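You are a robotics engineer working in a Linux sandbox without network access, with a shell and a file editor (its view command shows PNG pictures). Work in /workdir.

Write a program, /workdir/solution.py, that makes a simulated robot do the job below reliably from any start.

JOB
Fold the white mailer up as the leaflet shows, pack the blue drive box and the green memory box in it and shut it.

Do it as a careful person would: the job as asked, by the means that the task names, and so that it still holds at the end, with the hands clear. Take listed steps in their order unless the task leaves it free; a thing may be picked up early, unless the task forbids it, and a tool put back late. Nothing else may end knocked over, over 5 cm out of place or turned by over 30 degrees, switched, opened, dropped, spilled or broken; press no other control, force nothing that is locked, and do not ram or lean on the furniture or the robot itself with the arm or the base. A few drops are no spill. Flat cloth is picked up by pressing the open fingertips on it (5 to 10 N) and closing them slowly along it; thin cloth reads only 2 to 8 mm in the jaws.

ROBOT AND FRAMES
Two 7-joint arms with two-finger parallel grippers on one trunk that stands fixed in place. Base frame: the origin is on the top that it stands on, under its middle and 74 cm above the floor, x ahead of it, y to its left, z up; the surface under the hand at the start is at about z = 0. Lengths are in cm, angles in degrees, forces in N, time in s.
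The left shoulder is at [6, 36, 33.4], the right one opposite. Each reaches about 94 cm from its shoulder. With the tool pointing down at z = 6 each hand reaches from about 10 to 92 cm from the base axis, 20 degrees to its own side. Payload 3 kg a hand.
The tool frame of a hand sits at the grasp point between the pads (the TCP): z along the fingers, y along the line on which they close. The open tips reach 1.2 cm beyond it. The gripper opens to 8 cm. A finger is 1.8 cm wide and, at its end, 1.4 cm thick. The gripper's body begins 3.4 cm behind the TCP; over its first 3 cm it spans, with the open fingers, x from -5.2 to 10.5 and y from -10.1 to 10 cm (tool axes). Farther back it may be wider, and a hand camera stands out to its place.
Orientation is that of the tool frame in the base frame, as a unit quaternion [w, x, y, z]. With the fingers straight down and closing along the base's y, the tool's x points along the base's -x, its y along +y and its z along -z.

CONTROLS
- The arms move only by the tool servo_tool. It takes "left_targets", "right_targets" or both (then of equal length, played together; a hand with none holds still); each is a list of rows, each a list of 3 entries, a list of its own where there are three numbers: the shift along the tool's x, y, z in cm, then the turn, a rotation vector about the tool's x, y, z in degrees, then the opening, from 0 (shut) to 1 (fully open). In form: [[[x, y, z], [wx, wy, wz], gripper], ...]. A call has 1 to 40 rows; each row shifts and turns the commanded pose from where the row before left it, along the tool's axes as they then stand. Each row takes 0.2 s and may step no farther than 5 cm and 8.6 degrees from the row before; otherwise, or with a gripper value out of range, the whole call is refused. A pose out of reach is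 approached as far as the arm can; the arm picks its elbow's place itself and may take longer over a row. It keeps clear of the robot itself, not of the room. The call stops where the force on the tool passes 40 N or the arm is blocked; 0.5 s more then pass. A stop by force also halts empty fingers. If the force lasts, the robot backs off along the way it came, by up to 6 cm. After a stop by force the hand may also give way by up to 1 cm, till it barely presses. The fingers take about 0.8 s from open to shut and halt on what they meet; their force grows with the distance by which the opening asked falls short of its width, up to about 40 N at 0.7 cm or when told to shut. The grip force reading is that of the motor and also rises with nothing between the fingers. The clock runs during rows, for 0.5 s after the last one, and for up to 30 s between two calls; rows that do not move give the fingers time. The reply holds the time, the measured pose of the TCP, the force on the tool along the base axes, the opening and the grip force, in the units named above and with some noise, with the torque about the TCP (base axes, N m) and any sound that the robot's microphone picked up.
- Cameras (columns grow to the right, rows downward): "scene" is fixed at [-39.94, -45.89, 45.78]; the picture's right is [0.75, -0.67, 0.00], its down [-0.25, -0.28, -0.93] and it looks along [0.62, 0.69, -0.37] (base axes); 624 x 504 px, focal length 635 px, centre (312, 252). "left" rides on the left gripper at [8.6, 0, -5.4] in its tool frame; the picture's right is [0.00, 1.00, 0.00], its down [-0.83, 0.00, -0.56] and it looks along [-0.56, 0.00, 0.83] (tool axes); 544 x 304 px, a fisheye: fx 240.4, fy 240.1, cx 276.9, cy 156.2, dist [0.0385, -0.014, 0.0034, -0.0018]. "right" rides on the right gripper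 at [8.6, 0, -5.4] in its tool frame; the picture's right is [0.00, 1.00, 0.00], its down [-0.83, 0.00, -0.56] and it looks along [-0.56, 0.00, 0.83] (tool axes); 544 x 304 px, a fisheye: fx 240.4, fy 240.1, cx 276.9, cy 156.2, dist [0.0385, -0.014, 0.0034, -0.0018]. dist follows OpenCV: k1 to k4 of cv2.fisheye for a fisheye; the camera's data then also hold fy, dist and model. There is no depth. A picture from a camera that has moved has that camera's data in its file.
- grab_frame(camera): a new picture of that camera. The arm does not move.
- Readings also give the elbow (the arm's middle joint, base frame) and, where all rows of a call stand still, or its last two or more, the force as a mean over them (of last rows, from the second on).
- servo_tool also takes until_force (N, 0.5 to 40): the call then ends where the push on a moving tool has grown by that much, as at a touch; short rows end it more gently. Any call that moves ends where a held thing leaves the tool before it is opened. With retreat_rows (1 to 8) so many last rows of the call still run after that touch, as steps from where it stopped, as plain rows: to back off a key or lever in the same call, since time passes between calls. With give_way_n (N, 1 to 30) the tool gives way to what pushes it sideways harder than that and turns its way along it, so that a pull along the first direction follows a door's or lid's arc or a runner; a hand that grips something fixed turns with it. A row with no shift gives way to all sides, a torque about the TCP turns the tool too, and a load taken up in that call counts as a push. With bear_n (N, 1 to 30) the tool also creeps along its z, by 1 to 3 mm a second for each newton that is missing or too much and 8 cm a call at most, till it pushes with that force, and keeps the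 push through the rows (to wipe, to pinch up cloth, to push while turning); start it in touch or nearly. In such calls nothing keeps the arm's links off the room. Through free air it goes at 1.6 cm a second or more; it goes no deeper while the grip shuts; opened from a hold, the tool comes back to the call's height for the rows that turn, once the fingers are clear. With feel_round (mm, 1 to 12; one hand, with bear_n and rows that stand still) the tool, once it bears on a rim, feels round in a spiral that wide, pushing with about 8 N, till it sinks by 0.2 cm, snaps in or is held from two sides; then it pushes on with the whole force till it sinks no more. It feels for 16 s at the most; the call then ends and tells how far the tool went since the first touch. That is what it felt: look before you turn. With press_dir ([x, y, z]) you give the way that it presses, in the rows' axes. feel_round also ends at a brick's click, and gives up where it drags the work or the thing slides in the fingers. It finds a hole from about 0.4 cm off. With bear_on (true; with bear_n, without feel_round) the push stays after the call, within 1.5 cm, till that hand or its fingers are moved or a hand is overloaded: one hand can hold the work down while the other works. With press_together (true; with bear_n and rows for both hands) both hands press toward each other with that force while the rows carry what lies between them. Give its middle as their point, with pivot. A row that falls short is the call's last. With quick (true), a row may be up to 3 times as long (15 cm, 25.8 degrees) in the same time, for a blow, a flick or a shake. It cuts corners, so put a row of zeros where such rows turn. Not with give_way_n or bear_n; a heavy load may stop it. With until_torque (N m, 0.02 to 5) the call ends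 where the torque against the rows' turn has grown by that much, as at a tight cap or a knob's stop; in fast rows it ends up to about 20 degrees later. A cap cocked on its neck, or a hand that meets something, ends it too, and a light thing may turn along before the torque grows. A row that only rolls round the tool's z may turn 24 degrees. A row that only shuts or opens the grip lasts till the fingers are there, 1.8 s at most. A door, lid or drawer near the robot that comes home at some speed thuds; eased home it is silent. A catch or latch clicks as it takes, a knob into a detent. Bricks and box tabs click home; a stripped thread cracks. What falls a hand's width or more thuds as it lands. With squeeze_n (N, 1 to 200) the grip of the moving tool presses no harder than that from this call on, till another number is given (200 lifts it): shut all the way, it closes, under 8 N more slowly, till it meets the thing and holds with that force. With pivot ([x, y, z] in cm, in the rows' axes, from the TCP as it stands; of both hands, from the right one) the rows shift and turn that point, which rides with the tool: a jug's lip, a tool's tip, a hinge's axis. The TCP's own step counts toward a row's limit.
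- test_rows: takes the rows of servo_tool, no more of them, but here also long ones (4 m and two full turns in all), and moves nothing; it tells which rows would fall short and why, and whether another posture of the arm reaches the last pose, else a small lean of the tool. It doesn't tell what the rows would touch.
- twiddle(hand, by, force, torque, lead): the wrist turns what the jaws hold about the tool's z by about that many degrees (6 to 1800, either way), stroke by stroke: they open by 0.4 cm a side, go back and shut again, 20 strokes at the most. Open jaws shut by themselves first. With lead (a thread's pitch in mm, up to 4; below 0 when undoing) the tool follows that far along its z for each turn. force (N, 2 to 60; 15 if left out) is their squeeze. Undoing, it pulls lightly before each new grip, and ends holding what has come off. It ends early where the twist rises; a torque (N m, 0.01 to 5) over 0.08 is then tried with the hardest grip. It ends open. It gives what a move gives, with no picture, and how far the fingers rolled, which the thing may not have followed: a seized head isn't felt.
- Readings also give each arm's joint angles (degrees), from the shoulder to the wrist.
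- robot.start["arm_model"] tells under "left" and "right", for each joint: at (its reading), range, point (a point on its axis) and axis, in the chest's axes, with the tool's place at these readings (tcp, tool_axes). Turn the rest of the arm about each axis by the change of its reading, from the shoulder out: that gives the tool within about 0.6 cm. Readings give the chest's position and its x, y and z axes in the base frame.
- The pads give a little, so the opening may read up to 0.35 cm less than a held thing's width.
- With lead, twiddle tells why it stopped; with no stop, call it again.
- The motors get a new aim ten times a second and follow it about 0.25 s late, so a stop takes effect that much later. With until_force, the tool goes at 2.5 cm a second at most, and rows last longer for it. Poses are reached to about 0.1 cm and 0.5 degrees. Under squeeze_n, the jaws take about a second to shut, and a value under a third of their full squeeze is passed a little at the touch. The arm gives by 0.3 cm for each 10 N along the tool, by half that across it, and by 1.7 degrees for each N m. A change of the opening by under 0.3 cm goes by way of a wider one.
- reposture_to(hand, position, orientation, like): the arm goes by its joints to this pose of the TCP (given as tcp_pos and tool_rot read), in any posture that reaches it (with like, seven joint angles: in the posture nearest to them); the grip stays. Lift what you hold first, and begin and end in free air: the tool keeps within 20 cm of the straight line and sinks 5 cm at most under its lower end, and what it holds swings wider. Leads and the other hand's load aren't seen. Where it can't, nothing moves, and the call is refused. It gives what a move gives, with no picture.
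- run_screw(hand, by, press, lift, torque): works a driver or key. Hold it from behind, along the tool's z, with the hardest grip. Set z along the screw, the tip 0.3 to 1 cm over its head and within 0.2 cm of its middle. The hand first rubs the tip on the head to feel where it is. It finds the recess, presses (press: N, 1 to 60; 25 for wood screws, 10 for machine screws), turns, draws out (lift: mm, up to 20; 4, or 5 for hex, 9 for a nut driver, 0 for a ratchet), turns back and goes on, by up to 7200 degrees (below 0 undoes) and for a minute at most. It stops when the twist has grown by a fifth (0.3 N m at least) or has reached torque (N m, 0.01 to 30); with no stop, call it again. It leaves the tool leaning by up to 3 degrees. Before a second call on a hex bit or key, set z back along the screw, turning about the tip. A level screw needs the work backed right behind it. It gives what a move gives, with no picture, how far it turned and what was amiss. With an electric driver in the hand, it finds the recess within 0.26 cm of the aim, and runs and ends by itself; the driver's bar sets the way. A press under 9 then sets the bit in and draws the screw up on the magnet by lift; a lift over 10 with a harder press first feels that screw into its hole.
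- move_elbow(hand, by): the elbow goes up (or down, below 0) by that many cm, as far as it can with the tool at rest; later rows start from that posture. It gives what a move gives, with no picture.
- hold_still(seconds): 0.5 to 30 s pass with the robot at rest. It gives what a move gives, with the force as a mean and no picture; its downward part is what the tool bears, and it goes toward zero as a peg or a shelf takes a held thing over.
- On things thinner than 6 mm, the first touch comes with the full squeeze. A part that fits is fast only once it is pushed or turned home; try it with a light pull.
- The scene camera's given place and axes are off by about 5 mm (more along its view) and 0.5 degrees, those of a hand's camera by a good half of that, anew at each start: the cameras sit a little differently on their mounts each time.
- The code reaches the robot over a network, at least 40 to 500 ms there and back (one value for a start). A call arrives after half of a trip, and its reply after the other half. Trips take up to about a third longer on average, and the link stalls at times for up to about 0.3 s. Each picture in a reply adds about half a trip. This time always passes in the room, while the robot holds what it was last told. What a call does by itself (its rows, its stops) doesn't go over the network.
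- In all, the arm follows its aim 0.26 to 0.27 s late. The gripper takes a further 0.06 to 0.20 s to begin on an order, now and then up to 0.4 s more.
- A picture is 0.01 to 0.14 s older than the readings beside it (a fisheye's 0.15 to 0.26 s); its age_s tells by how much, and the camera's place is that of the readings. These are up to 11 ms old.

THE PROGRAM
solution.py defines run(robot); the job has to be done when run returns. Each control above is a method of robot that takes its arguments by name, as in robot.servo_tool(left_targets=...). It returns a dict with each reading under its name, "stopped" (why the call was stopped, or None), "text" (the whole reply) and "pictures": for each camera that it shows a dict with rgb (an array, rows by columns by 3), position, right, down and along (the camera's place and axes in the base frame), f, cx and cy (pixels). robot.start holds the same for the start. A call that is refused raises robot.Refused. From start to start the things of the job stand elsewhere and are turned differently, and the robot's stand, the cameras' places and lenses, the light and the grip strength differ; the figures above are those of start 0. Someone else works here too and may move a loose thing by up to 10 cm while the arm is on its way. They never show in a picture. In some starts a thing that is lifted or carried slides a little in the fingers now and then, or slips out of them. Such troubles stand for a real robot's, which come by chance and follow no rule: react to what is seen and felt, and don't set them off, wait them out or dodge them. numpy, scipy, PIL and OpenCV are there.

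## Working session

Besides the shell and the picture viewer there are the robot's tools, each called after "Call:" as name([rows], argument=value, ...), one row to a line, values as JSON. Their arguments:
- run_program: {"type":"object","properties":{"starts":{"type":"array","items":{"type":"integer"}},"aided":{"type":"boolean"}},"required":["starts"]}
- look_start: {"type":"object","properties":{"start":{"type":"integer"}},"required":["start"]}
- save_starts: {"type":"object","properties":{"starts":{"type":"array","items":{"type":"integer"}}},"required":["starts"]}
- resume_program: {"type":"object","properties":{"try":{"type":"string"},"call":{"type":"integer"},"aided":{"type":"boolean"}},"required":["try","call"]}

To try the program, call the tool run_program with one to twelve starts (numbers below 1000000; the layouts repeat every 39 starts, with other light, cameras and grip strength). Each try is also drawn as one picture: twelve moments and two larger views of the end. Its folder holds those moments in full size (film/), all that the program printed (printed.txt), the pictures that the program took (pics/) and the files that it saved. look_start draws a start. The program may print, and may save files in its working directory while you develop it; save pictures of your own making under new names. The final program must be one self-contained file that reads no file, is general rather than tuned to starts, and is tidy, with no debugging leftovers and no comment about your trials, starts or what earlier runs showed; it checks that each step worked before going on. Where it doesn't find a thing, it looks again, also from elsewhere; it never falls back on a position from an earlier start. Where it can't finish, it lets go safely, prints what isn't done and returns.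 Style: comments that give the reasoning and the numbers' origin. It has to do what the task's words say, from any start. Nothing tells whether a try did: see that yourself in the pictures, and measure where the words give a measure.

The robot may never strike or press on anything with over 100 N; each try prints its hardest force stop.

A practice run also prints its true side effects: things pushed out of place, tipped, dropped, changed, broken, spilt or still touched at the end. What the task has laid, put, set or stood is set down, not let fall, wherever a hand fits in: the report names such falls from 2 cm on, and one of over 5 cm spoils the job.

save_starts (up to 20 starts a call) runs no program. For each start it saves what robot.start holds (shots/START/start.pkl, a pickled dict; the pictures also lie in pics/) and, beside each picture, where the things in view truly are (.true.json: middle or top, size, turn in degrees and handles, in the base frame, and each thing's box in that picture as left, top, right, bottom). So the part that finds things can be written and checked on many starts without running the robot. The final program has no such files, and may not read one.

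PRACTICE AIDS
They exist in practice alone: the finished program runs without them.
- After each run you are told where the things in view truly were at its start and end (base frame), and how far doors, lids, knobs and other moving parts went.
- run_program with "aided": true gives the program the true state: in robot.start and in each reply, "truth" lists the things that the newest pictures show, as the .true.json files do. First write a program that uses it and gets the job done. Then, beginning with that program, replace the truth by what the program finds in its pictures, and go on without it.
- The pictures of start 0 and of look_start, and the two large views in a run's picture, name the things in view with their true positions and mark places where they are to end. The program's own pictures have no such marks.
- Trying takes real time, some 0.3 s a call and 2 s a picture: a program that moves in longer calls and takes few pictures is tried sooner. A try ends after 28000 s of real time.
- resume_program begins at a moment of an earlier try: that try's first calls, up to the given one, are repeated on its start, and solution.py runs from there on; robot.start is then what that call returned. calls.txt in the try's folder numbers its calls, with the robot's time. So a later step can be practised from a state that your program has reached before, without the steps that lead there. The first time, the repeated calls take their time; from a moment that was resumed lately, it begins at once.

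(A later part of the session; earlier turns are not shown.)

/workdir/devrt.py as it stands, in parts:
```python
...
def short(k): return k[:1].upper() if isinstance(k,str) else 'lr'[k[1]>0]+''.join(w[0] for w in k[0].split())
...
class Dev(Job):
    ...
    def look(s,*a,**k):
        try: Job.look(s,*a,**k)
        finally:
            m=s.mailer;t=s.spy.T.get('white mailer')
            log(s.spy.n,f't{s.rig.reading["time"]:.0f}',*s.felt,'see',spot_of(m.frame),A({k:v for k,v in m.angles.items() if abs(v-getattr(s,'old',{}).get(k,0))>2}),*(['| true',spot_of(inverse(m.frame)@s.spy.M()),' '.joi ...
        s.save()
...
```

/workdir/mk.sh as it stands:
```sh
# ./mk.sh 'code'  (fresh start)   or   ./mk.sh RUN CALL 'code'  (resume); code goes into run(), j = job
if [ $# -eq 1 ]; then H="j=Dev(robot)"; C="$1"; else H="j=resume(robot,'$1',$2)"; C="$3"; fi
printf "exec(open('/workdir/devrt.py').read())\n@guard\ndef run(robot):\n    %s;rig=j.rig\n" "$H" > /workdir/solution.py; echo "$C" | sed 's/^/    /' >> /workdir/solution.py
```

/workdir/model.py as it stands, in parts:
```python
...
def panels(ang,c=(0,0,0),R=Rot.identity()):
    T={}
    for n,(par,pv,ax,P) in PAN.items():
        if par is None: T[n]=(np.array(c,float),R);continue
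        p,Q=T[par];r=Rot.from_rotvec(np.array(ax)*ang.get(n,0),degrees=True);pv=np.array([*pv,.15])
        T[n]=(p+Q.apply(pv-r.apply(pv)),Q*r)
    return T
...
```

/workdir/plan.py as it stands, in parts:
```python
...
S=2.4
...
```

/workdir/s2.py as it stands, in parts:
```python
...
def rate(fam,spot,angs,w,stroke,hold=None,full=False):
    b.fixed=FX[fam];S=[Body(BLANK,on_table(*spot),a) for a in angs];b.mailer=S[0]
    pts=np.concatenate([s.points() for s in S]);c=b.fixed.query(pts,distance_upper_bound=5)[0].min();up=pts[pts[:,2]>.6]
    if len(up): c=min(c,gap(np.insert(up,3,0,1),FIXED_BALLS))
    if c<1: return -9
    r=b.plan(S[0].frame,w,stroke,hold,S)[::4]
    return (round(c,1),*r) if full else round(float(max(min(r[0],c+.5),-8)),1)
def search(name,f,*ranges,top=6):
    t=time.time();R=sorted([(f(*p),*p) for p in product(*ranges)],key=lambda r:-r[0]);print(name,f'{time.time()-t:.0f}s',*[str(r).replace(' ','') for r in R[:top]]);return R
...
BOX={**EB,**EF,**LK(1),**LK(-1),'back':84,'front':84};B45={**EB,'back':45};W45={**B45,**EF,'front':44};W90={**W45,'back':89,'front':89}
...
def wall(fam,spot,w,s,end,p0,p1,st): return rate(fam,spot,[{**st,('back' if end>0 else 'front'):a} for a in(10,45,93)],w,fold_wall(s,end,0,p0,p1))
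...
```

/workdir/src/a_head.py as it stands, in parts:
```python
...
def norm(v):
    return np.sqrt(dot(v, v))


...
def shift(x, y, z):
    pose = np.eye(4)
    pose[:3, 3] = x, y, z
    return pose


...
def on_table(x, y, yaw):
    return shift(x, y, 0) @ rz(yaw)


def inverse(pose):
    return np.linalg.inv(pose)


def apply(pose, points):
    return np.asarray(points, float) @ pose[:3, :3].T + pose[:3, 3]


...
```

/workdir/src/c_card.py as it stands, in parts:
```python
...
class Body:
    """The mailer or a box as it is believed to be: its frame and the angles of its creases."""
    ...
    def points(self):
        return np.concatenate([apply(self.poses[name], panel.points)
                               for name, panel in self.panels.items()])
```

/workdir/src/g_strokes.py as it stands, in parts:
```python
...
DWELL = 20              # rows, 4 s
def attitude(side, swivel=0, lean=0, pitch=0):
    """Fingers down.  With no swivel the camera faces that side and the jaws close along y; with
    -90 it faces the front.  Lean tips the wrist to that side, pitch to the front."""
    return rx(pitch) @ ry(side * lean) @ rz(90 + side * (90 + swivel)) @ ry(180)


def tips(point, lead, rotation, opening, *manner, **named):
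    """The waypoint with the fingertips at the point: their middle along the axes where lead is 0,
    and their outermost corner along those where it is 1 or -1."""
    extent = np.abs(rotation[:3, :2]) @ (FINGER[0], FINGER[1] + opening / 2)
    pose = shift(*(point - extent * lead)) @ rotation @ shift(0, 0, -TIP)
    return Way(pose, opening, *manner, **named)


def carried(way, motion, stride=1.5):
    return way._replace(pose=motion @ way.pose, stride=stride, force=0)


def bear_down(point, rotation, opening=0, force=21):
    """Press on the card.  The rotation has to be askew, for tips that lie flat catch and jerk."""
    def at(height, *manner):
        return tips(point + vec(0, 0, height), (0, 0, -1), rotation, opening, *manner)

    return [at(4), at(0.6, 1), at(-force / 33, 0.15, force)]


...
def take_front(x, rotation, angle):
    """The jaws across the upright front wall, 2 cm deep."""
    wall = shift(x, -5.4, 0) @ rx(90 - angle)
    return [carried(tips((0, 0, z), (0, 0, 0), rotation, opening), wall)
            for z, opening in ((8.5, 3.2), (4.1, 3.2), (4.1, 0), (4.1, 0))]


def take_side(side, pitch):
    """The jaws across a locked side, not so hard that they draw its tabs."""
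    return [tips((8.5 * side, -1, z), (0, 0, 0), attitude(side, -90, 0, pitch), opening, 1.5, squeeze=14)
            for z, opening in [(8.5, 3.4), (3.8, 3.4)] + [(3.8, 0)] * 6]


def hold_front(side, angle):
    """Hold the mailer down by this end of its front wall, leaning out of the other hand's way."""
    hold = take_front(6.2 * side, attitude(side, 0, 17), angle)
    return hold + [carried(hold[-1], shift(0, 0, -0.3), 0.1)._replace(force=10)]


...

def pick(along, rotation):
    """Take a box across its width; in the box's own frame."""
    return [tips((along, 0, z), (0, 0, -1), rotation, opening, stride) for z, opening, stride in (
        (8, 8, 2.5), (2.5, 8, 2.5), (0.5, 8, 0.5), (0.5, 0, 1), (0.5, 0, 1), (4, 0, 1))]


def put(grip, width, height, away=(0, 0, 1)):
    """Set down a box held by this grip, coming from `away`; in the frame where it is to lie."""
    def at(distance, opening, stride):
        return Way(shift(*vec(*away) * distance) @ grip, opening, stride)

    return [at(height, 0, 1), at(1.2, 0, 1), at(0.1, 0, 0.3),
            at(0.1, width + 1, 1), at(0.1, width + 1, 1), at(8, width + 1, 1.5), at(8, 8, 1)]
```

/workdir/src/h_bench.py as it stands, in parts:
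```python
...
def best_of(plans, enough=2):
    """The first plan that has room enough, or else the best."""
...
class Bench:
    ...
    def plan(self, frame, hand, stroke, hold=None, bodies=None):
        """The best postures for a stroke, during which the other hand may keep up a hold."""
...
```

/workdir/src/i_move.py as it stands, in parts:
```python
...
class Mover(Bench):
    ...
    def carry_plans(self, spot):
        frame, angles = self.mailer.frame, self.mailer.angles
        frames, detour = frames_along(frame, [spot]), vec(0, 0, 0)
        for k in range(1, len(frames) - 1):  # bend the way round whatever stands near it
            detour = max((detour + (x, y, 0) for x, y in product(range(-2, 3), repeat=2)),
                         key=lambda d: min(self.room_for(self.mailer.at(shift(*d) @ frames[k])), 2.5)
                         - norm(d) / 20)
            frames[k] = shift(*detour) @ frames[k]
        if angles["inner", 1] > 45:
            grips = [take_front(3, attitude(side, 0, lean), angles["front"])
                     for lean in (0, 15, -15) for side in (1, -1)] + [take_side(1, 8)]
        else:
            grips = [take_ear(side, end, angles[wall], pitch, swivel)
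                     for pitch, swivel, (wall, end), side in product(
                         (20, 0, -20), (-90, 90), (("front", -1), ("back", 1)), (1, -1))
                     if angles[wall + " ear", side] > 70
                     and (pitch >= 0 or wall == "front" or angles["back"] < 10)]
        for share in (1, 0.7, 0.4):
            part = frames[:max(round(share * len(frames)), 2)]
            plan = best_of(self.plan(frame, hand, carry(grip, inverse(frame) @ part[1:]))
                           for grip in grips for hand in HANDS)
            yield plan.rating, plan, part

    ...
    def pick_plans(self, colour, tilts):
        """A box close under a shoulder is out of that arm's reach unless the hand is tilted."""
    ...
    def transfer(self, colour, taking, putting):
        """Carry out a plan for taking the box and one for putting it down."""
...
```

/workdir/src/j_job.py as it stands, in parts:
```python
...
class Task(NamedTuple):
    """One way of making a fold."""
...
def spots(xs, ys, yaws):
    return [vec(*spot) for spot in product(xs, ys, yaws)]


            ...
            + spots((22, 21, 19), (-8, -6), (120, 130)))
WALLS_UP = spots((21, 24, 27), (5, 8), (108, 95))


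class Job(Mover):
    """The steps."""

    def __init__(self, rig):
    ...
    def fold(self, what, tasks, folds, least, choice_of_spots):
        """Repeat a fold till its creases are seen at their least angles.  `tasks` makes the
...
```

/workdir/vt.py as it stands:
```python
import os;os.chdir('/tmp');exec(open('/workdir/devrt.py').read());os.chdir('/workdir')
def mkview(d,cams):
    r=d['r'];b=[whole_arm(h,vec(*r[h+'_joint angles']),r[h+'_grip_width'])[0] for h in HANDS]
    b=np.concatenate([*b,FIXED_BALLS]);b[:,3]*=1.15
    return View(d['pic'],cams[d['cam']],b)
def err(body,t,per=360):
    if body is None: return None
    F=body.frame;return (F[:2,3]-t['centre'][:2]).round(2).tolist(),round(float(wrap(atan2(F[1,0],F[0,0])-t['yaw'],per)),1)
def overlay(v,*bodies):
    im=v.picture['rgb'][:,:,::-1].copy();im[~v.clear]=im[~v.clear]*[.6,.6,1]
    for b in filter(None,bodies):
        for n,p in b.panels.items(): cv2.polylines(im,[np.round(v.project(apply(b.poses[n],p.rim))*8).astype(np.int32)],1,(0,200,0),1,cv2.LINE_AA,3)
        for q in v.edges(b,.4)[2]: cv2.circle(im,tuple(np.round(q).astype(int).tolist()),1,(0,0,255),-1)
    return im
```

View /workdir/runs/085_start8/film.png

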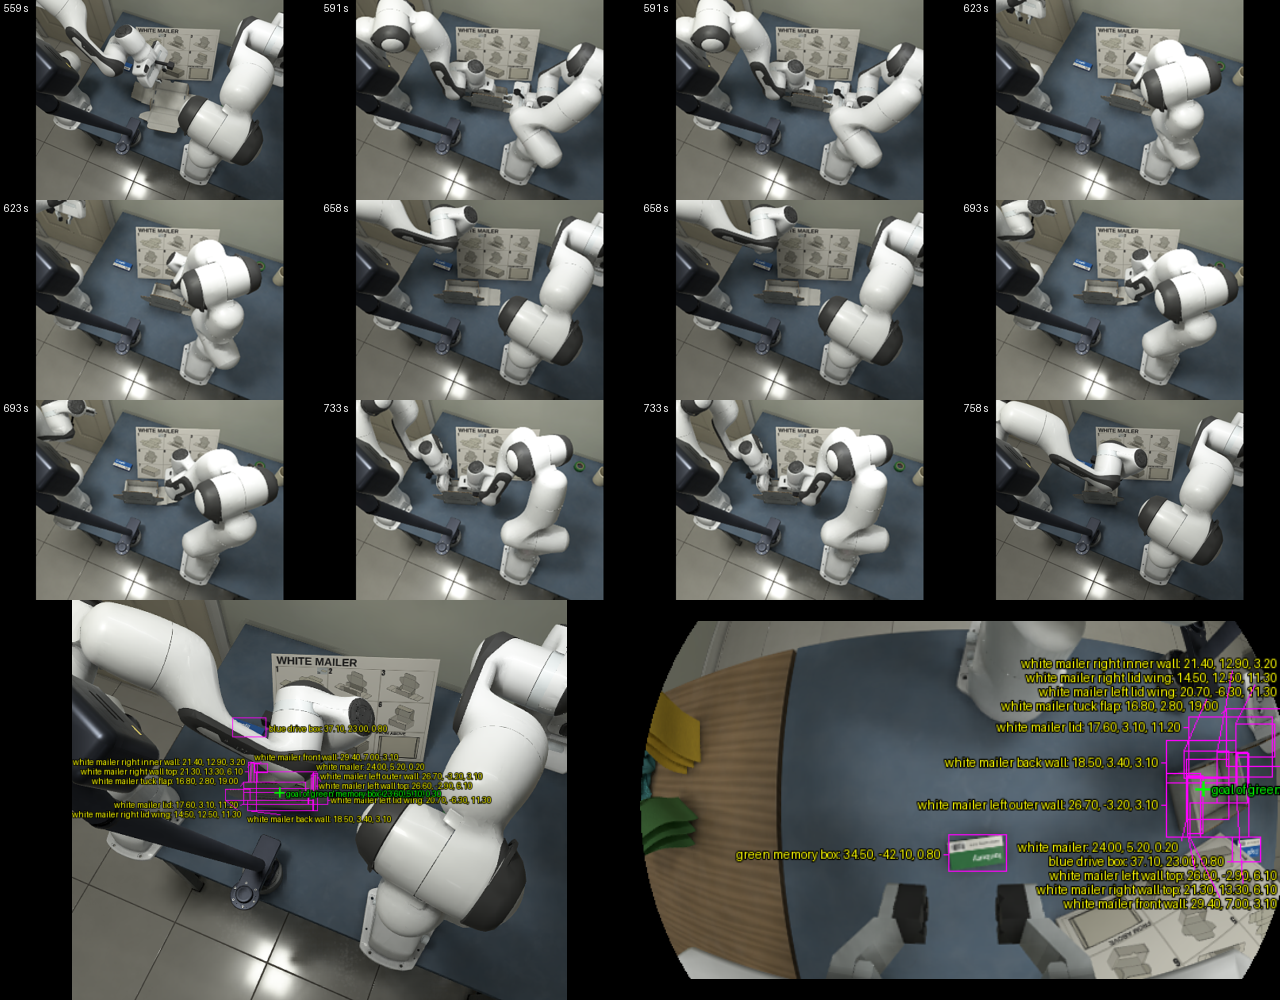

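```bash
cd /workdir; cat model.py | cut -c1-260
```

```text
"""My own kinematic model for viewing logged states and checking clearances."""
import os; os.environ.setdefault('MUJOCO_GL','disable')
import numpy as np, mujoco, pickle
from scipy.spatial.transform import Rotation as Rot
def mir(P): return [(-x,y) for x,y in P]
def fl(P): return [(x,-y) for x,y in P]
def rect(a,b,c,d): return [(a,c),(b,c),(b,d),(a,d)]
EAR=[(8.5,5.65),(13.35,5.65),(13.35,9.35),(10.9,10.85),(8.5,10.95)]
WING=[(7.7,11.45),(9,11.8),(10.3,12.7),(12.55,15.8),(12.55,19.1),(7.7,20.8)]
PAN={'base':(None,None,None,rect(-8.83,8.83,-5.4,5.4)),
 'F':('base',(0,-5.4),(-1,0,0),rect(-8.5,8.5,-11.22,-5.4)),
 'B':('base',(0,5.4),(1,0,0),rect(-8.5,8.5,5.4,11.3)),
 'lid':('B',(0,11.3),(1,0,0),rect(-7.7,7.7,11.3,21.75)),
 'tuck':('lid',(0,21.75),(1,0,0),[(-7.15,21.75),(7.15,21.75),(7.15,25.3),(5.5,26.95),(-5.5,26.95),(-7.15,25.3)])}
for s,k in((1,'r'),(-1,'l')):
    m=(lambda P:P) if s>0 else mir;ax=(0,-s,0)
    PAN[k+'fe']=('F',(8.5*s,0),ax,m(fl(EAR)));PAN[k+'be']=('B',(8.5*s,0),ax,m(EAR));PAN[k+'w']=('lid',(7.7*s,0),ax,m(WING))
    PAN[k+'o']=('base',(8.83*s,0),ax,m(rect(8.83,14.73,-5.45,5.45)));PAN[k+'t']=(k+'o',(14.73*s,0),ax,m(rect(14.73,15.4,-5.05,5.05)))
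    PAN[k+'i']=(k+'t',(15.4*s,0),ax,m([(15.4,-5.05),(21,-4.75),(21,4.75),(15.4,5.05)]))
def panels(ang,c=(0,0,0),R=Rot.identity()):
    T={}
    for n,(par,pv,ax,P) in PAN.items():
        if par is None: T[n]=(np.array(c,float),R);continue
        p,Q=T[par];r=Rot.from_rotvec(np.array(ax)*ang.get(n,0),degrees=True);pv=np.array([*pv,.15])
        T[n]=(p+Q.apply(pv-r.apply(pv)),Q*r)
    return T
AM=pickle.load(open('/workdir/shots/0/start.pkl','rb'))['arm_model']
def fk(h,q):
    m=AM[h];R=np.eye(3);t=np.array([0,0,33.4]);P=[];X=[]
    for i in range(7):
        p=np.array(m['point'][i]);a=np.array(m['axis'][i]);P.append(R@p+t);X.append(R@a)
        r=Rot.from_rotvec(a*(q[i]-m['at'][i]),degrees=True).as_matrix();t=t+R@(p-r@p);R=R@r
    return R@np.array(m['tcp'])+t,Rot.from_matrix(R@np.array(m['tool_axes']).T),np.array(P),np.array(X)
def ik(h,p,R,q,it=30):
    q=np.array(q,float);lim=np.array(AM[h]['range'])
    for _ in range(it):
        t,Q,P,X=fk(h,q);e=np.r_[(p-t)/20,(R*Q.inv()).as_rotvec()]
        if np.abs(e).max()<1e-3: break
        J=np.vstack([np.cross(X,t-P).T/20,X.T]);w=np.ones(7)
        for k in range(3):
            dq=w*(J.T@np.linalg.solve((J*w)@J.T+1e-3*np.eye(6),e));dq=np.degrees(dq)*min(1,.4/np.abs(dq).max())
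            bad=(q+dq<lim[:,0])|(q+dq>lim[:,1])
            if not bad.any(): break
            w[bad]=1e-4
        q=np.clip(q+dq,lim[:,0],lim[:,1])
    return q,np.abs(e).max()
_rg=np.random.default_rng(0)
def _mesh(n,V): return f'<mesh name="{n}" vertex="{" ".join(f"{x+_rg.uniform(-.008,.008):.4f}" for v in V for x in v)}"/>'
def build():
    A=[];B=[]
    for i,(n,v) in enumerate(PAN.items()):
        A.append(_mesh(n,[(x,y,z) for x,y in v[3] for z in(0,.3)]))
        col={'e':'1 .7 .4','w':'.6 1 .6','o':'.7 .8 1','i':'.5 .6 1','t':'.3 .3 1','k':'1 1 .5'}.get(n[-1],'1 1 1') if n!='base' else '.8 .8 .8'
        B.append(f'<body name="{n}" mocap="true"><geom name="{n}" type="mesh" mesh="{n}" rgba="{col} 1"/></body>')
    A.append(_mesh('body',[(sx*x,sy*y,z) for sx in(-1,1) for sy in(-1,1) for x,y,z in((1.7,9.3,-3.4),(1.95,10.1,-4.8),(2.6,10.3,-10),(3.2,4,-10))]))
    A.append(_mesh('diag',[(sx*x,y,z) for sx in(-1,1) for x,y,z in((.9,.4,-.5),(.9,1.34,-.5),(1.05,2.4,-2.1),(1.05,1.1,-2.1),(1.07,2.42,-3.6),(1.07,1.1,-3.6))]))
    for h in 'lr':
        B.append(f'''<body name="{h}H" mocap="true"><geom name="{h}_body" type="mesh" mesh="body" rgba=".9 .75 .75 1"/>
        <geom name="{h}_black" type="box" size="1.6 1.6 1.6" pos="-3.6 0 -6" rgba=".2 .2 .2 1"/>
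        <geom name="{h}_cam" type="box" size="1.35 1.5 1.3" pos="9.1 0 -6.4" euler="0 -34 0" rgba=".2 .2 .2 1"/>
        <geom name="{h}_stalk" type="capsule" size=".6" fromto="9 0 -6.5 3 0 -9.5" rgba=".2 .2 .2 1"/>
        <geom name="{h}_wrist" type="cylinder" size="4.6" fromto="0 0 -10 0 0 -28.5" rgba=".9 .9 .9 .6"/></body>''')
        for k in '01':
            B.append(f'<body name="{h}F{k}" mocap="true"><geom name="{h}_tip{k}" type="box" size=".89 .67 .9" pos="0 .67 .3" rgba=".7 .1 .1 1"/><geom name="{h}_fin{k}" type="mesh" mesh="diag" rgba=".6 .6 .6 1"/></body>')
        for k,(r,l) in enumerate(((6.5,32.7),(5.5,39.3),(5,8.8),(7,8),(6.5,33.4))):
            B.append(f'<body name="{h}L{k}" mocap="true"><geom name="{h}_link{k}" type="capsule" size="{r}" fromto="0 0 0 0 0 {l}" rgba=".9 .9 .9 .25"/></body>')
    B.append('<geom name="post0" type="cylinder" size="5.2 4" pos="0 0 4.5" rgba=".3 .3 .4 .6"/><geom name="post1" type="cylinder" size="2 40" pos="0 0 42" rgba=".3 .3 .4 .4"/>')
    B.append('<geom name="table" type="box" size="100 100 1" pos="0 0 -1" rgba=".3 .4 .55 1"/>')
    A.append(_mesh('leaf',[(sx*21,y,z) for sx in(-1,1) for y,z in((-9.65,0),(9.65,0),(4,26.5),(9.65,26.5))]))
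    B.append('<body name="leaf" mocap="true" pos="-90 0 0"><geom name="leaf" type="mesh" mesh="leaf" rgba="1 1 .8 .3"/></body>')
    return mujoco.MjModel.from_xml_string(f'<mujoco><visual><global offwidth="1000" offheight="800" fovy="25"/><headlight ambient=".35 .35 .35" diffuse=".45 .45 .45" specular="0 0 0"/><quality shadowsize="0" offsamples="2"/></visual><asset>{"".join(A)}</asset>
m=build();d=mujoco.MjData(m)
def put(n,p,R):
    i=m.body(n).mocapid[0];d.mocap_pos[i]=p;d.mocap_quat[i]=np.roll(R.as_quat(),1)
def setstate(S):
    for n,(p,R) in panels(S['ang'],S['c'],S['R']).items(): put(n,p,R)
    for h in('left','right'):
        p,R,w,q=S[h];put(h[0]+'H',p,R)
        put(h[0]+'F0',p+R.apply([0,w/2,0]),R);put(h[0]+'F1',p-R.apply([0,w/2,0]),R*Rot.from_euler('z',np.pi))
        if q is None:
            for k in range(5): put(f'{h[0]}L{k}',[0,500*(1 if h=='left' else -1),100],Rot.identity())
            continue
        _,_,P,X=fk(h,q)
        for k,(a,b) in enumerate(((P[1],P[3]),(P[3],P[4]),(P[4],P[4]+(p-R.apply([0,0,20.7])-P[4])),(P[4]-X[5]*4,P[4]+X[5]*4),(P[0]*[1,1,0],P[0]))):
            put(f'{h[0]}L{k}',a,Rot.align_vectors([b-a],[[0,0,1]])[0])
    if S.get('leaf') is not None: put('leaf',[*S['leaf'][:2],0],Rot.from_euler('z',S['leaf'][2],degrees=True))
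    mujoco.mj_kinematics(m,d);mujoco.mj_camlight(m,d)
def dist(As,Bs,mx=30):
    best=(mx,'','')
    for a in As:
        for b in Bs:
            x=mujoco.mj_geomDistance(m,d,m.geom(a).id,m.geom(b).id,mx,None)
            if x<best[0]: best=(round(x,2),a,b)
    return best
GE={h:[m.geom(i).name for i in range(m.ngeom) if m.geom(i).name.startswith(h[0]+'_')] for h in('left','right')}

def cast(m,d,look,az,el,span,size,scale=1):
    """near-orthographic ray-cast view, span = width of the view"""
    a,e=np.radians([az,el]);f=np.array([np.cos(a)*np.cos(e),np.sin(a)*np.cos(e),-np.sin(e)]);r=np.array([np.sin(a),-np.cos(a),0]);dn=np.cross(f,r)
    W,H=size;D=200*scale;u,v=np.meshgrid((np.arange(W)-W/2)/W*span,(np.arange(H)-H/2)/W*span)
    V=(f*D+u[...,None]*r+v[...,None]*dn).reshape(-1,3);V/=np.linalg.norm(V,axis=1)[:,None]
    m.geom_group[:]=(m.geom_rgba[:,3]<.99);out=None
    for g in(0,1):
        gid=np.zeros(W*H,np.int32);ds=np.zeros(W*H);N=np.zeros(W*H*3);grp=np.zeros(6,np.uint8);grp[g]=1
        mujoco.mj_multiRay(m,d,look-f*D,V.ravel(),grp,1,-1,gid,ds,N,W*H,1e4)
        N=N.reshape(-1,3);L=-f*.6-dn*.6+r*.45
        col=m.geom_rgba[gid,:3]*(.45+.55*np.clip(N@L,0,1))[:,None]
        if g==0:
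            col[gid<0]=.1;out=col;d0=np.where(gid<0,1e9,ds);G=gid.reshape(H,W)
            edge=np.zeros((H,W),bool);edge[1:]|=G[1:]!=G[:-1];edge[:,1:]|=G[:,1:]!=G[:,:-1];out[edge.ravel()]*=.6
        else:
            al=(m.geom_rgba[gid,3]*((gid>=0)&(ds<d0)))[:,None];out=out*(1-al)+col*al
    return (out.reshape(H,W,3)[:,:,::-1]*255).astype(np.uint8)
def render(S,az,el,span=45,look=(0,2,5),size=(400,300),yaw=None,c=None):
    """az in the mailer frame: 90 looks from the front, 180 from the right"""
    setstate(S);mujoco.mj_comPos(m,d);yaw=S['R'].as_euler('zyx',degrees=True)[0] if yaw is None else yaw
    return cast(m,d,np.array(S['c'] if c is None else c)+Rot.from_euler('z',yaw,degrees=True).apply(look),az+yaw,el,span,size)
```

```bash
cd /workdir; cat >> s2.py <<'EOF'
def _box(p,c,h):
    q=np.abs(p-c)-h;return norm(np.maximum(q,0))+np.minimum(q.max(-1),0)
def hand_sdf(p,w):
    "p in tool frame -> dict part: distances"
    x,y,z=p.T;ay=np.abs(y)-w/2
    o=np.interp(-z,[.5,1,1.5,2.3,3.5],[1.34,1.63,2.03,2.4,2.42]);i=np.interp(-z,[.6,.61,2.1],[0,.4,1.1]);hx=np.interp(-z,[.5,3],[.89,1.07])
    Z=0*z;S=lambda *a:np.stack([Z+v for v in a],1)
    return dict(fin=_box(S(x,ay,z),S(0,(o+i)/2,-1.14),S(hx,(o-i)/2,2.36)),
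      body=_box(p,vec(0,0,-7.2),S(np.interp(-z,[3.4,4.8,10],[1.7,1.95,2.8]),np.interp(-z,[3.4,4.8,10],[9.3,10.1,10.3]),3.75)),
      black=_box(p,vec(-3.6,0,-6),vec(1.6,1.6,1.6)),cam=norm(p-(9.1,0,-6.4))-2,wrist=np.maximum(np.hypot(x,y)-4.6,z+10))
def hgap(way,body,skip=(),top=3,only=None):
    I=inverse(way.pose);R=[]
    for n,p in body.panels.items():
        for k,d in hand_sdf(apply(I@body.poses[n],p.points),way.opening).items():
            if (k,short(n)) not in skip and (only is None or k in only): R.append((round(float(d.min()-p.half),2),k,short(n)))
    return sorted(R)[:top]
def MB(**k):
    N={short(n):n for n in BLANK};N['B']='back';return Body(BLANK,np.eye(4),BOX|{N[a]:v for a,v in k.items()})
EOF
cat > t2.py <<'EOF'
from s2 import *
from scipy.optimize import differential_evolution as de
M=MB();P=M.points();P=P[P[:,2]>.5]
def geo(v):
    x,y,z,yaw,pitch,along,tilt=v
    F=shift(x,y,z)@rz(yaw)@rx(pitch)@shift(0,0,-.8)
    G=F@tips((along,0,.6),(0,0,-1),ry(180+tilt),0).pose
    return F,G
def cl(v):
    F,G=geo(v)
    a=min(d.min() for d in hand_sdf(apply(inverse(G),P),5.2).values())-.15
    b=_box(apply(inverse(F),P),vec(0,0,.8),vec(5.25,2.25,.8)).min()-.15
    return min(a,b)
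for z in(3.4,3.8,4.2):
  for B in([(0,0),(-1.5,1.5),(z,z),(0,0),(0,40),(0,0),(0,0)],[(-1.5,1.5),(-1.5,1.5),(z,z),(0,40),(0,40),(-3,3),(-25,25)]):
    r=de(lambda v:-cl(v),B,maxiter=50,popsize=12,seed=0,polish=False);F,G=geo(r.x);print(r.x,round(-r.fun,2),hgap(Way(G,5.2),M))
EOF
time python3 t2.py
```

```text
Traceback (most recent call last):
  File "/workdir/t2.py", line 16, in <module>
    r=de(lambda v:-cl(v),B,maxiter=50,popsize=12,seed=0,polish=False);F,G=geo(r.x);print(r.x,round(-r.fun,2),hgap(Way(G,5.2),M))
  File "/workdir/t2.py", line 16, in <lambda>
    r=de(lambda v:-cl(v),B,maxiter=50,popsize=12,seed=0,polish=False);F,G=geo(r.x);print(r.x,round(-r.fun,2),hgap(Way(G,5.2),M))
                   ~~^^^
  File "/workdir/t2.py", line 12, in cl
    b=_box(apply(inverse(F),P),vec(0,0,.8),vec(5.25,2.25,.8)).min()-.15
      ^^^^
NameError: name '_box' is not defined

real	0m0.719s
user	0m0.680s
sys	0m0.082s
```

```bash
cd /workdir; sed -i 's/_box(/sdbox(/g' s2.py t2.py; time python3 t2.py
```

```text
[ 0.  -1.5  3.4  0.  31.3  0.   0. ] -0.22 [(-0.22, 'fin', 'F'), (-0.2, 'body', 'F'), (0.91, 'fin', 'B')]
[  0.6   0.3   3.4  40.   14.2  -0.6 -13.8] 0.15 [(0.15, 'fin', 'F'), (0.17, 'body', 'L'), (0.21, 'body', 'F')]
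[ 0.  -1.5  3.8  0.  37.1  0.   0. ] -0.2 [(-0.2, 'fin', 'F'), (-0.13, 'body', 'F'), (1.06, 'fin', 'B')]
[ -0.5   0.    3.8  40.   14.9   0.5 -20.2] 0.26 [(0.26, 'body', 'L'), (0.27, 'body', 'F'), (0.3, 'fin', 'F')]
[ 0.   0.4  4.2  0.  27.2  0.   0. ] -0.18 [(-0.18, 'fin', 'F'), (-0.17, 'body', 'F'), (-0.14, 'body', 'L')]
[  0.2  -0.3   4.2  39.2  17.5   1.2 -18.8] 0.39 [(0.39, 'fin', 'F'), (0.4, 'body', 'F'), (0.41, 'body', 'L')]
real	0m8.758s
user	0m8.800s
sys	0m0.071s
```

```bash
cd /workdir; cat > t2.py <<'EOF'
from s2 import *
from scipy.optimize import differential_evolution as de
M=MB();P=M.points();P=P[P[:,2]>.5]
C=np.array(list(product((-5.25,5.25),(-2.25,2.25),(0,1.6))))
def geo(v):
    x,y,z,yaw,pitch,inc,along,tilt=v
    F=shift(x,y,z)@rz(yaw)@ry(inc)@rx(pitch)@shift(0,0,-.8)
    G=F@tips((along,0,.6),(0,0,-1),ry(180+tilt),0).pose
    return F,G
def cl(v):
    F,G=geo(v)
    a=min(d.min() for d in hand_sdf(apply(inverse(G),P),5.2).values())-.15
    b=sdbox(apply(inverse(F),P),vec(0,0,.8),vec(5.25,2.25,.8)).min()-.15
    flat=apply(on_table(v[0],v[1],v[3]),C)
    return min(a,b,flat[:,1].min()+4.6,5.25-flat[:,1].max(),7.2-np.abs(flat[:,0]).max(),apply(F,C)[:,2].min())
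for z,inc in((2.2,30),(2.6,30),(3.0,30),(3.6,0),(4.0,0),(4.4,0)):
    r=de(lambda v:-cl(v),[(-1.5,1.5),(-1.5,2.5),(z,z),(0,45),(0,40),(-inc,inc),(-4,4),(-40,40)],maxiter=90,popsize=12,seed=0,polish=False);F,G=geo(r.x);print(r.x,round(-r.fun,2),hgap(Way(G,5.2),M))
EOF
time python3 t2.py
```

```text
[ -0.1   0.3   2.2  37.5  24.3   7.7  -3.6 -21.5] -0.27 [(-0.27, 'fin', 'F'), (-0.25, 'body', 'F'), (0.71, 'fin', 'B')]
[  0.5  -0.3   2.6  19.3  32.6  10.2  -3.8 -16.2] -0.22 [(-0.22, 'fin', 'F'), (-0.18, 'body', 'F'), (0.87, 'fin', 'B')]
[ -0.2   0.4   3.   34.3   2.5  16.7  -3.4 -37.3] 0.07 [(0.08, 'fin', 'F'), (0.12, 'body', 'lw'), (0.2, 'body', 'L')]
[ -0.7   0.3   3.6  34.8  15.4   0.   -0.2 -19. ] 0.08 [(0.08, 'body', 'L'), (0.08, 'fin', 'F'), (0.09, 'cam', 'F')]
[  0.1   0.3   4.   33.2  19.5   0.    0.2 -16.4] 0.17 [(0.17, 'body', 'F'), (0.17, 'body', 'L'), (0.17, 'fin', 'F')]
[ -0.6   0.3   4.4  31.6  22.2   0.    0.4 -14.6] 0.26 [(0.26, 'body', 'L'), (0.26, 'fin', 'F'), (0.28, 'body', 'F')]
real	0m28.530s
user	0m28.630s
sys	0m0.063s
```

```bash
cd /workdir; cat > t2.py <<'EOF'
from s2 import *
from scipy.optimize import differential_evolution as de
M=MB();P=M.points();P=P[P[:,2]>.5]
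C=np.array(list(product((-5.25,5.25),(-2.25,2.25),(0,1.6))))
def geo(v):
    x,y,z,sw,lean,pitch=v
    G=tips((x,y,z),(0,0,0),attitude(1,sw,lean,pitch),0).pose
    return G@inverse(tips((0,0,.6),(0,0,-1),ry(180),0).pose),G
def cl(v):
    F,G=geo(v)
    a=min(d.min() for d in hand_sdf(apply(inverse(G),P),5.1).values())-.15
    b=sdbox(apply(inverse(F),P),vec(0,0,.8),vec(5.25,2.25,.8)).min()-.15
    return min(a,b)
for z,sw in product((3.6,4.1),(-15,-25,-32,155)):
    r=de(lambda v:-cl(v),[(0,0),(-1.5,2.5),(z,z),(sw,sw),(-12,12),(0,40)],maxiter=40,popsize=12,seed=0,polish=False);F,G=geo(r.x);c=apply(F,C);print(r.x,round(-r.fun,2),hgap(Way(G,5.1),M),c.min(0),c.max(0))
for p in(0,3): print(hgap(tips((0,.35,1.7),(0,0,0),attitude(1,-90,0,p),5.4),M),hgap(tips((0,.35,1.7),(0,0,0),attitude(1,-75,0,p),5.4),M))
EOF
time python3 t2.py
```

```text
[  0.   -1.4   3.6 -15.   -2.1  26.1] -0.27 [(-0.27, 'fin', 'F'), (0.31, 'body', 'F'), (1.55, 'body', 'L')] [-5.7 -5.1  1.7] [5.7 2.1 5.9]
[  0.    0.3   3.6 -25.    0.5  23.9] -0.15 [(-0.15, 'body', 'F'), (-0.15, 'body', 'L'), (-0.15, 'fin', 'F')] [-5.7 -4.   1.3] [5.7 4.4 6.3]
[  0.    0.1   3.6 -32.    0.1  22.3] 0.03 [(0.03, 'body', 'F'), (0.03, 'body', 'L'), (0.03, 'fin', 'F')] [-5.6 -4.6  1.3] [5.6 4.7 6.3]
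[  0.    0.3   3.6 155.    0.5  23.9] -0.15 [(-0.15, 'body', 'F'), (-0.15, 'body', 'L'), (-0.15, 'fin', 'F')] [-5.7 -4.   1.3] [5.7 4.4 6.3]
[  0.    0.6   4.1 -15.    4.4  27.2] -0.13 [(-0.13, 'body', 'F'), (-0.13, 'body', 'L'), (-0.13, 'fin', 'F')] [-5.7 -2.9  1.6] [5.7 3.8 6.9]
[  0.    0.5   4.1 -25.   -0.2  25.6] 0.06 [(0.06, 'body', 'F'), (0.06, 'body', 'L'), (0.06, 'fin', 'F')] [-5.7 -3.8  1.7] [5.7 4.6 6.8]
[  0.    0.3   4.1 -32.   -0.4  24. ] 0.23 [(0.23, 'body', 'L'), (0.23, 'fin', 'F'), (0.24, 'body', 'F')] [-5.7 -4.4  1.7] [5.6 4.9 6.9]
[  0.    0.5   4.1 155.   -0.2  25.6] 0.06 [(0.06, 'body', 'F'), (0.06, 'body', 'L'), (0.06, 'fin', 'F')] [-5.7 -3.8  1.7] [5.7 4.6 6.8]
[(0.17, 'body', 'li'), (0.17, 'body', 'lo'), (0.17, 'body', 'lt')] [(0.17, 'body', 'li'), (0.17, 'body', 'lo'), (0.17, 'body', 'lt')]
[(0.08, 'body', 'li'), (0.08, 'body', 'lo'), (0.08, 'body', 'lt')] [(-0.04, 'body', 'li'), (-0.04, 'body', 'lt'), (0.01, 'body', 'lo')]
real	0m11.319s
user	0m9.104s
sys	0m0.195s
```

```bash
cd /workdir; python3 - <<'EOF'
s=open('src/g_strokes.py').read()
new='''def hold_side(side):
    """Hold the mailer down by the top of a locked side, clear of the lid and its wings."""
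    return bear_down(vec(9.2 * side, -0.3, 5.85), attitude(side, 0, 15), 6, 24)


def fold_wing(side):
    """Bend a wing of the upright lid as far as it goes, so that it stays square.  One finger of
    the open hand pushes it, which keeps the hand's body beside the lid."""
    def at(angle, radius, z, stride=0.7):
        lid = np.interp(angle, (90, 150), (6.6, 7.3))  # it gives way backward
        point = side * (7.7 + radius * cos(angle)), lid - radius * sin(angle), z
        return tips(point, (-side, -1 if angle < 95 else 1, 1), attitude(side, -90, 15, 15), 8, stride)

    stroke = [at(20, 5.5, 17), at(-18, 4.2, 16.2), at(-18, 3.8, 12.9)]
    stroke += [at(*where) for where in ((0, 3.4, 12.9), (25, 3.4, 12.9), (50, 3.6, 12.4), (72, 3.9, 12),
                                        (90, 4.8, 11.5), (110, 3.5, 11), (130, 3.6, 11), (150, 3.8, 11))]
    stroke += stroke[-1:] * DWELL
    return stroke + [at(130, 3.6, 11), at(100, 3.5, 11), at(72, 5.5, 11), at(60, 7, 14, 2)]


def fold_tuck(side, lean, lid):
    """Pinch the tuck flap from above and turn it about its crease till the hand lies level."""
    def at(angle, off, opening, stride=1):
        crease = lid @ shift(2 * side, 21.75, CARD / 2) @ rx(angle - 90)
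        return carried(tips((0, 0, off), (0, 0, 0), attitude(side, 0, lean), opening), crease, stride)

    stroke = [at(0, 8, 4), at(0, 2.4, 4), at(0, 2.4, 0), at(0, 2.4, 0)]
    stroke += [at(angle, 2.4, 0) for angle in range(10, 91, 10)]
    stroke += stroke[-1:] * DWELL + [at(angle, 2.4, 0) for angle in (80, 70, 60, 52)]
    return stroke + [at(52, 2.4, 4)] * 3 + [at(52, 8, 4)]


def shut_lid(side, lean):
    """One finger bears on the lid and the other bends the tuck flap in, like thumb and forefinger.
    The flap keeps its spring, so that its rub on the front wall holds the lid down."""
    def at(slope, along, opening, stride=0.5):
        """The back finger's edge on the lid, this far from its crease."""
        point = 2 * side, 5.8 - along * cos(slope), 6.15 + along * sin(slope)
        way = tips(point, (0, 0, -1), attitude(side, 0, lean, 2), opening)
        return carried(way, shift(0, -opening / 2, 0), stride)

    stroke = [at(100, 15, 8), at(106, 11, 8, 1), at(108, 9.2, 8, 1)]
    stroke += [at(slope, 9, 8, 1) for slope in range(100, 39, -10)] + [at(32, 9.2, 8)]
    stroke += [at(32, 9.2, 6.1)] * 2 + [at(33, 4.8, 6.1, 0.4), at(28, 4.5, 6.1, 0.2), at(18, 4.5, 6.1, 0.2)]
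    stroke += [at(12, 7, 6.1, 0.4), at(3, 8.5, 6.1, 0.4), at(-2, 8.5, 6.1, 0.2)]
    return stroke + stroke[-1:] * DWELL + [at(10, 8.5, 6.1, 0.2), at(45, 12, 6.1, 1)]


def pick('''
s=s.replace('def pick(',new)
open('src/g_strokes.py','w').write(s)
EOF
cat > t2.py <<'EOF'
from s2 import *
import sys
W1={**BOX,('wing',1):90};W2={**W1,('wing',-1):90};TK={**W2,'tuck':52}
def hd(s,sp): return 'left' if s*sin(sp[2])>0 else 'right'
def pk(point,R,away): return put(tips(point,(0,0,0),R,0).pose,4,7,away)
def both(f): return max(f(h) for h in HANDS)
fam=sys.argv[1]
for sp in eval(sys.argv[2]):
    o=[both(lambda h:rate(fam,sp,[BOX],h,pk((0,.35,1.7),attitude(1,-90),(0,-.05,1))))]
    o+=[[max(rate(fam,sp,[BOX],h,pk((0,.5,4.15),attitude(s,sw,0,26),(0,-.2,1))) for s in(1,-1) for sw in(-24,156)) for h in HANDS]]
    o+=['w1']+[rate(fam,sp,[BOX],hd(s,sp),fold_wing(s),hold_front(-s,84)) for s in(1,-1)]
    o+=['w2']+[rate(fam,sp,[W2],hd(s,sp),fold_wing(s),hold_side(-s)) for s in(1,-1)]
    o+=['t']+[[max(rate(fam,sp,[W2],h,fold_tuck(s,l,MB().poses['lid'])) for s in(1,-1) for h in HANDS) for l in(0,25)]]
    o+=['s']+[rate(fam,sp,[TK],hd(s,sp),shut_lid(s,12),hold_side(-s)) for s in(1,-1)]
    print(fam,sp,*o,flush=True)
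EOF
(python3 t2.py A "[(21,0,90),(24,5,108),(18,0,90),(22,0,-90),(26,0,-90),(22,0,135),(22,0,-135),(22,0,-45),(22,0,45)]" > /tmp/a.txt & python3 t2.py B "[(24,5,108),(28,0,90),(28,8,90),(28,-8,90),(28,0,120),(28,0,150),(28,0,-90),(28,0,60)]" > /tmp/b.txt; wait; cat /tmp/a.txt /tmp/b.txt)
```

```text
A (21, 0, 90) 2.5 [2.8, 2.8] w1 -8.0 -8.0 w2 -8.0 -8.0 t [0.6, 0.4] s 2.6 2.6
A (24, 5, 108) 2.7 [1.6, 1.7] w1 -8.0 1.0 w2 -8.0 1.0 t [-3.8, -1.1] s 0.3 -0.3
A (18, 0, 90) 2.6 [2.8, 2.8] w1 -8.0 -8.0 w2 -8.0 -8.0 t [0.3, 0.3] s 1.8 1.8
A (22, 0, -90) 3.0 [1.8, 1.8] w1 -2.5 -2.5 w2 -2.5 -2.5 t [-3.2, 1.0] s 1.0 1.0
A (26, 0, -90) 2.5 [2.5, 2.5] w1 -1.5 -1.5 w2 -1.5 -1.5 t [0.5, 2.2] s 2.1 2.5
A (22, 0, 135) 2.9 [2.8, 3.0] w1 -0.4 2.5 w2 -0.4 -0.1 t [1.5, -0.1] s 1.7 -0.1
A (22, 0, -135) 2.9 [2.5, 2.9] w1 -4.1 -8.0 w2 -4.1 -8.0 t [2.6, 2.9] s -0.3 -0.6
A (22, 0, -45) 2.9 [2.9, 2.5] w1 -1.4 -4.1 w2 -0.6 -4.1 t [2.6, 2.9] s -0.6 2.1
A (22, 0, 45) 2.9 [3.0, 2.8] w1 0.1 -1.1 w2 -0.1 -0.7 t [2.8, -0.6] s -0.1 -0.8
B (24, 5, 108) 2.7 [2.8, 2.9] w1 -8.0 1.0 w2 -8.0 1.0 t [2.9, 2.8] s 1.8 -0.3
B (28, 0, 90) 1.0 [2.9, 2.9] w1 -8.0 -8.0 w2 -8.0 -8.0 t [2.9, 2.5] s 2.6 2.6
B (28, 8, 90) 1.0 [2.9, 2.9] w1 -8.0 1.4 w2 -8.0 1.4 t [2.9, 2.8] s 1.4 2.6
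B (28, -8, 90) 1.0 [2.9, 2.9] w1 1.4 -8.0 w2 1.4 -8.0 t [2.9, 2.8] s 2.6 1.4
B (28, 0, 120) 2.8 [2.8, 2.9] w1 0.0 2.7 w2 0.0 2.1 t [3.0, 2.7] s 2.8 2.1
B (28, 0, 150) 3.0 [2.8, 3.0] w1 -3.7 2.5 w2 -3.7 2.6 t [3.0, 2.9] s 2.7 2.6
B (28, 0, -90) 3.0 [2.7, 2.7] w1 -1.0 -1.0 w2 -1.0 -1.0 t [2.3, 2.6] s 2.6 2.6
B (28, 0, 60) 2.8 [2.9, 2.8] w1 2.7 0.0 w2 2.1 0.0 t [3.0, 2.7] s 2.1 2.8
```

```bash
cd /workdir; sed -i 's/^def fold_wing(side):/def fold_wing(side, lean=15, pitch=15):/; s/attitude(side, -90, 15, 15), 8, stride)/attitude(side, -90, lean, pitch), 8, stride)/' src/g_strokes.py
cat > t2.py <<'EOF'
from s2 import *
import sys
W1={**BOX,('wing',1):90};W2={**W1,('wing',-1):90};TK={**W2,'tuck':52}
def hd(s,sp): return 'left' if s*sin(sp[2])>0 else 'right'
s=int(sys.argv[1])
if s>0:
  for l,p in((15,15),(8,15),(8,25),(4,20),(0,10)):
    st=fold_wing(1,l,p);print(l,p,[hgap(w,MB(rw=a),[('fin','rw')],1)[0] for w,a in list(zip(st,(0,0,0,0,25,50,72,90,110,130,145)))[2:]])
search('w',lambda x,y,a,l:rate('A',(x,-s*y,90-s*a),[W2],hd(s,(0,0,90)),fold_wing(s,l),hold_side(-s) if s>0 else hold_front(1,84)),(21,24),(5,10,15),(0,15,30),(15,8),top=10)
EOF
(python3 t2.py 1 > /tmp/a.txt & python3 t2.py -1 > /tmp/b.txt; wait; cat /tmp/a.txt /tmp/b.txt | tr -d "'")
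```

```text
15 15 [(1.02, body, T), (0.87, body, T), (1.35, body, T), (2.06, body, rw), (1.75, body, rw), (1.55, body, rw), (1.43, body, rw), (1.5, body, rw), (1.23, body, rw)]
8 15 [(0.15, body, T), (-0.04, body, T), (0.89, body, T), (2.06, body, T), (1.71, body, rw), (1.47, body, rw), (1.23, body, rw), (1.26, body, rw), (1.04, body, rw)]
8 25 [(0.14, body, T), (0.75, body, T), (1.82, body, T), (1.86, body, rw), (1.51, body, rw), (1.44, body, rw), (1.41, body, rw), (1.57, body, rw), (1.5, black, L)]
4 20 [(-0.3, body, T), (-0.02, body, T), (1.19, body, T), (2.0, body, rw), (1.59, body, rw), (1.41, body, rw), (1.17, body, rw), (1.28, body, rw), (1.1, black, L)]
0 10 [(-0.79, body, T), (-1.0, body, T), (0.18, body, T), (1.45, body, T), (1.68, body, rw), (1.41, body, rw), (0.99, body, rw), (1.0, body, rw), (0.59, black, L)]
w 3s (1.5,24,5,15,8) (1.3,24,10,0,8) (1.0,24,10,0,15) (0.4,24,5,15,15) (0.2,21,5,0,15) (0.2,21,5,15,8) (0.1,21,5,30,15) (0.1,21,5,30,8) (-0.2,24,5,0,15) (-0.5,24,5,0,8)
w 3s (2.7,24,5,30,15) (2.7,24,5,30,8) (2.6,24,10,15,15) (2.6,24,10,15,8) (2.5,21,10,15,8) (2.5,21,15,15,15) (2.5,21,15,15,8) (2.4,21,5,30,8) (2.4,21,15,0,15) (2.4,21,15,0,8)
```

```bash
cd /workdir; python3 - <<'EOF'
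s=open('src/g_strokes.py').read()
s=s.replace('''def hold_front(side, angle):
    """Hold the mailer down by this end of its front wall, leaning out of the other hand's way."""
    hold = take_front(6.2 * side, attitude(side, 0, 17), angle)''','''def hold_front(side, angle, x=6.2, lean=17):
    """Hold the mailer down by this end of its front wall, leaning out of the other hand's way."""
    hold = take_front(x * side, attitude(side, 0, lean), angle)''')
open('src/g_strokes.py','w').write(s)
EOF
cat > t2.py <<'EOF'
from s2 import *
import sys
W1={**BOX,('wing',1):90};W2={**W1,('wing',-1):90};TK={**W2,'tuck':52}
def hd(s,sp): return 'left' if s*sin(sp[2])>0 else 'right'
s=int(sys.argv[1])
print(hgap(hold_front(1,84,3.4,3)[-1],MB(rw=96),only=['body','cam','black']),hgap(hold_side(1)[1],MB(rw=84),only=['body','cam','black']))
search('w',lambda x,y,a,l:rate('A' if s>0 else 'B',(x,-s*y,90-s*a),[W2],hd(s,(0,0,90)),fold_wing(s,l),hold_front(-s,84,3.4,3)),(21,24) if s>0 else (24,28),(0,5,10,15),(0,15,30),(15,10),top=14)
EOF
(python3 t2.py 1 > /tmp/a.txt & python3 t2.py -1 > /tmp/b.txt; wait; cat /tmp/a.txt /tmp/b.txt | tr -d "'")
```

```text
[(0.57, body, rw), (2.27, body, F), (2.93, body, L)] [(0.42, body, rw), (0.43, black, rw), (0.93, body, L)]
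w 4s (2.1,21,15,30,15) (2.1,21,15,30,10) (2.0,24,10,0,10) (1.9,24,10,15,15) (1.9,24,10,15,10) (1.6,21,5,30,10) (1.5,21,5,30,15) (1.5,21,15,15,15) (1.5,21,15,15,10) (1.5,24,15,30,15) (1.5,24,15,30,10) (1.3,24,15,0,15) (1.3,24,15,0,10) (1.2,21,10,30,15)
[(0.57, body, rw), (2.27, body, F), (2.93, body, L)] [(0.42, body, rw), (0.43, black, rw), (0.93, body, L)]
w 4s (2.8,24,5,30,15) (2.7,28,0,30,15) (2.7,28,5,30,15) (2.7,28,10,15,15) (2.6,28,10,15,10) (2.6,28,10,30,15) (2.6,28,15,0,15) (2.5,24,5,30,10) (2.5,28,0,30,10) (2.5,28,5,15,10) (2.5,28,5,30,10) (2.5,28,10,0,15) (2.5,28,10,0,10) (2.5,28,10,30,10)
```

```bash
cd /workdir; python3 - <<'EOF'
s=open('src/j_job.py').read()
s=s.replace('''WALLS_UP = spots((21, 24, 27), (5, 8), (108, 95))
''','''WALLS_UP = spots((21, 24, 27), (5, 8), (108, 95))
AHEAD = spots((21, 24, 27), (0,), (90,))
FOR_WING = {side: spots((24, 27, 21), (-10 * side, -14 * side), (90 - 15 * side, 90 - 27 * side))
            for side in (1, -1)}
FOR_TUCK = AHEAD + spots((22,), (0, -5), (60, 45))
''')
s=s.rstrip()+'''

    def pack_plans(self, colour, frame):
        for taking in self.pick_plans(colour, (0,)):
            grip = taking.stroke[3].pose
            putting = best_of(self.plan(frame, taking.hand, stroke, None, [self.mailer.at(frame)])
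                              for stroke in pack(colour))
            yield putting.rating, taking, putting

    def pack(self, colour):
        rating, taking, putting = best_of(self.pack_plans(colour, self.mailer.frame))
        self.transfer(colour, taking, putting)
        del self.boxes[colour]
        self.look()

    def wing(self, side):
        def tasks(angles):
            hold = hold_front(-side, angles["front"], 3.4, 3)
            return [Task(side, fold_wing(side, lean), hold) for lean in (15, 11)]

        name = "wing", side
        self.fold("folding a wing", tasks, [{name: 90}], {name: 65}, FOR_WING[side])

    def tuck(self):
        def tasks(angles):
            lid = self.mailer.at(np.eye(4)).poses["lid"]
            return [Task(0, fold_tuck(side, lean, lid)) for lean in (0, 25) for side in (1, -1)]

        self.fold("folding the tuck flap", tasks, [{"tuck": 50}], {"tuck": 35}, FOR_TUCK)

    def shut(self):
        def tasks(angles):
            return [Task(side, shut_lid(side, 12), hold_side(-side)) for side in (1, -1)]

        self.fold("shutting the lid", tasks, [{"lid": 50}, {"lid": 96, "tuck": 84}], {"lid": 88}, AHEAD)


'''
open('src/j_job.py','w').write(s)
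s=open('src/g_strokes.py').read()
s=s.rstrip()+'''


def pack(colour):
    """Ways to put a box into the mailer.  The hand's body is twice as wide as the mailer is deep,
    so only the short green box can be laid on the bottom, from front to back.  The blue one
    goes across it, with the hand pitched to pass between the lid and the front wall."""
    if colour == "green":
        grips = [tips((0, 0.35, 1.7), (0, 0, 0), attitude(1, -90), 0)]
    else:
        grips = [tips((0, 0.5, 4.15), (0, 0, 0), attitude(side, swivel, 0, 26), 0)
                 for swivel in (-24, 156) for side in (1, -1)]
    return [put(grip.pose, BOX_SIZE[colour][1], 8, (0, -0.2, 1)) for grip in grips]


'''
s=s.replace('''            at(0.1, width + 1, 1), at(0.1, width + 1, 1), at(8, width + 1, 1.5), at(8, 8, 1)]''','''            *[at(0.1, width + 0.7, 1)] * 4, at(8, width + 0.7, 1.5)]''')
open('src/g_strokes.py','w').write(s)
s=open('src/i_move.py').read()
s=s.replace('''            grips = [take_front(3, attitude(side, 0, lean), angles["front"])
                     for lean in (0, 15, -15) for side in (1, -1)] + [take_side(1, 8)]''','''            grips = [take_front(-2.5 * np.copysign(1, side * lean), attitude(side, 0, lean), angles["front"])
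                     for lean in (0, 15, -15) for side in (1, -1)] + [take_side(1, 8)] * (angles["wing", 1] < 45)''')
open('src/i_move.py','w').write(s)
EOF
cat > t2.py <<'EOF'
from s2 import *
for l in(0,15): print([hgap(w,MB(rw=96,lw=96,T=55),only=['body','cam','black','wrist'],top=1) for w in take_front(-2.5,attitude(1,0,l),84)[:2]])
for c in BOXES: print([hgap(w._replace(opening=5),MB(),top=1) for w in pack(c)[0][:3]])
EOF
python3 t2.py
./mk.sh 085 309 'j.mailer=j.mailer.folded({(n,-1):90 for n in("outer","top","inner")});j.look();j.trace(2)
for c,n in(("green","green memory box"),("blue","blue drive box")):
    j.search_box(c);j.pack(c);t=j.spy.T[n];log(apply(inverse(j.spy.M()),t["centre"]),t["yaw"]-j.spy.T["white mailer"]["yaw"],t["tilt"])'
```

```text
[[(0.19, 'body', 'T')], [(1.84, 'body', 'T')]]
[[(0.16, 'body', 'T')], [(0.99, 'cam', 'F')]]
[[(2.31, 'body', 'T')], [(0.28, 'body', 'L')], [(0.07, 'body', 'L')]]
[[(2.9, 'black', 'L')], [(0.84, 'black', 'L')], [(0.27, 'body', 'li')]]
```

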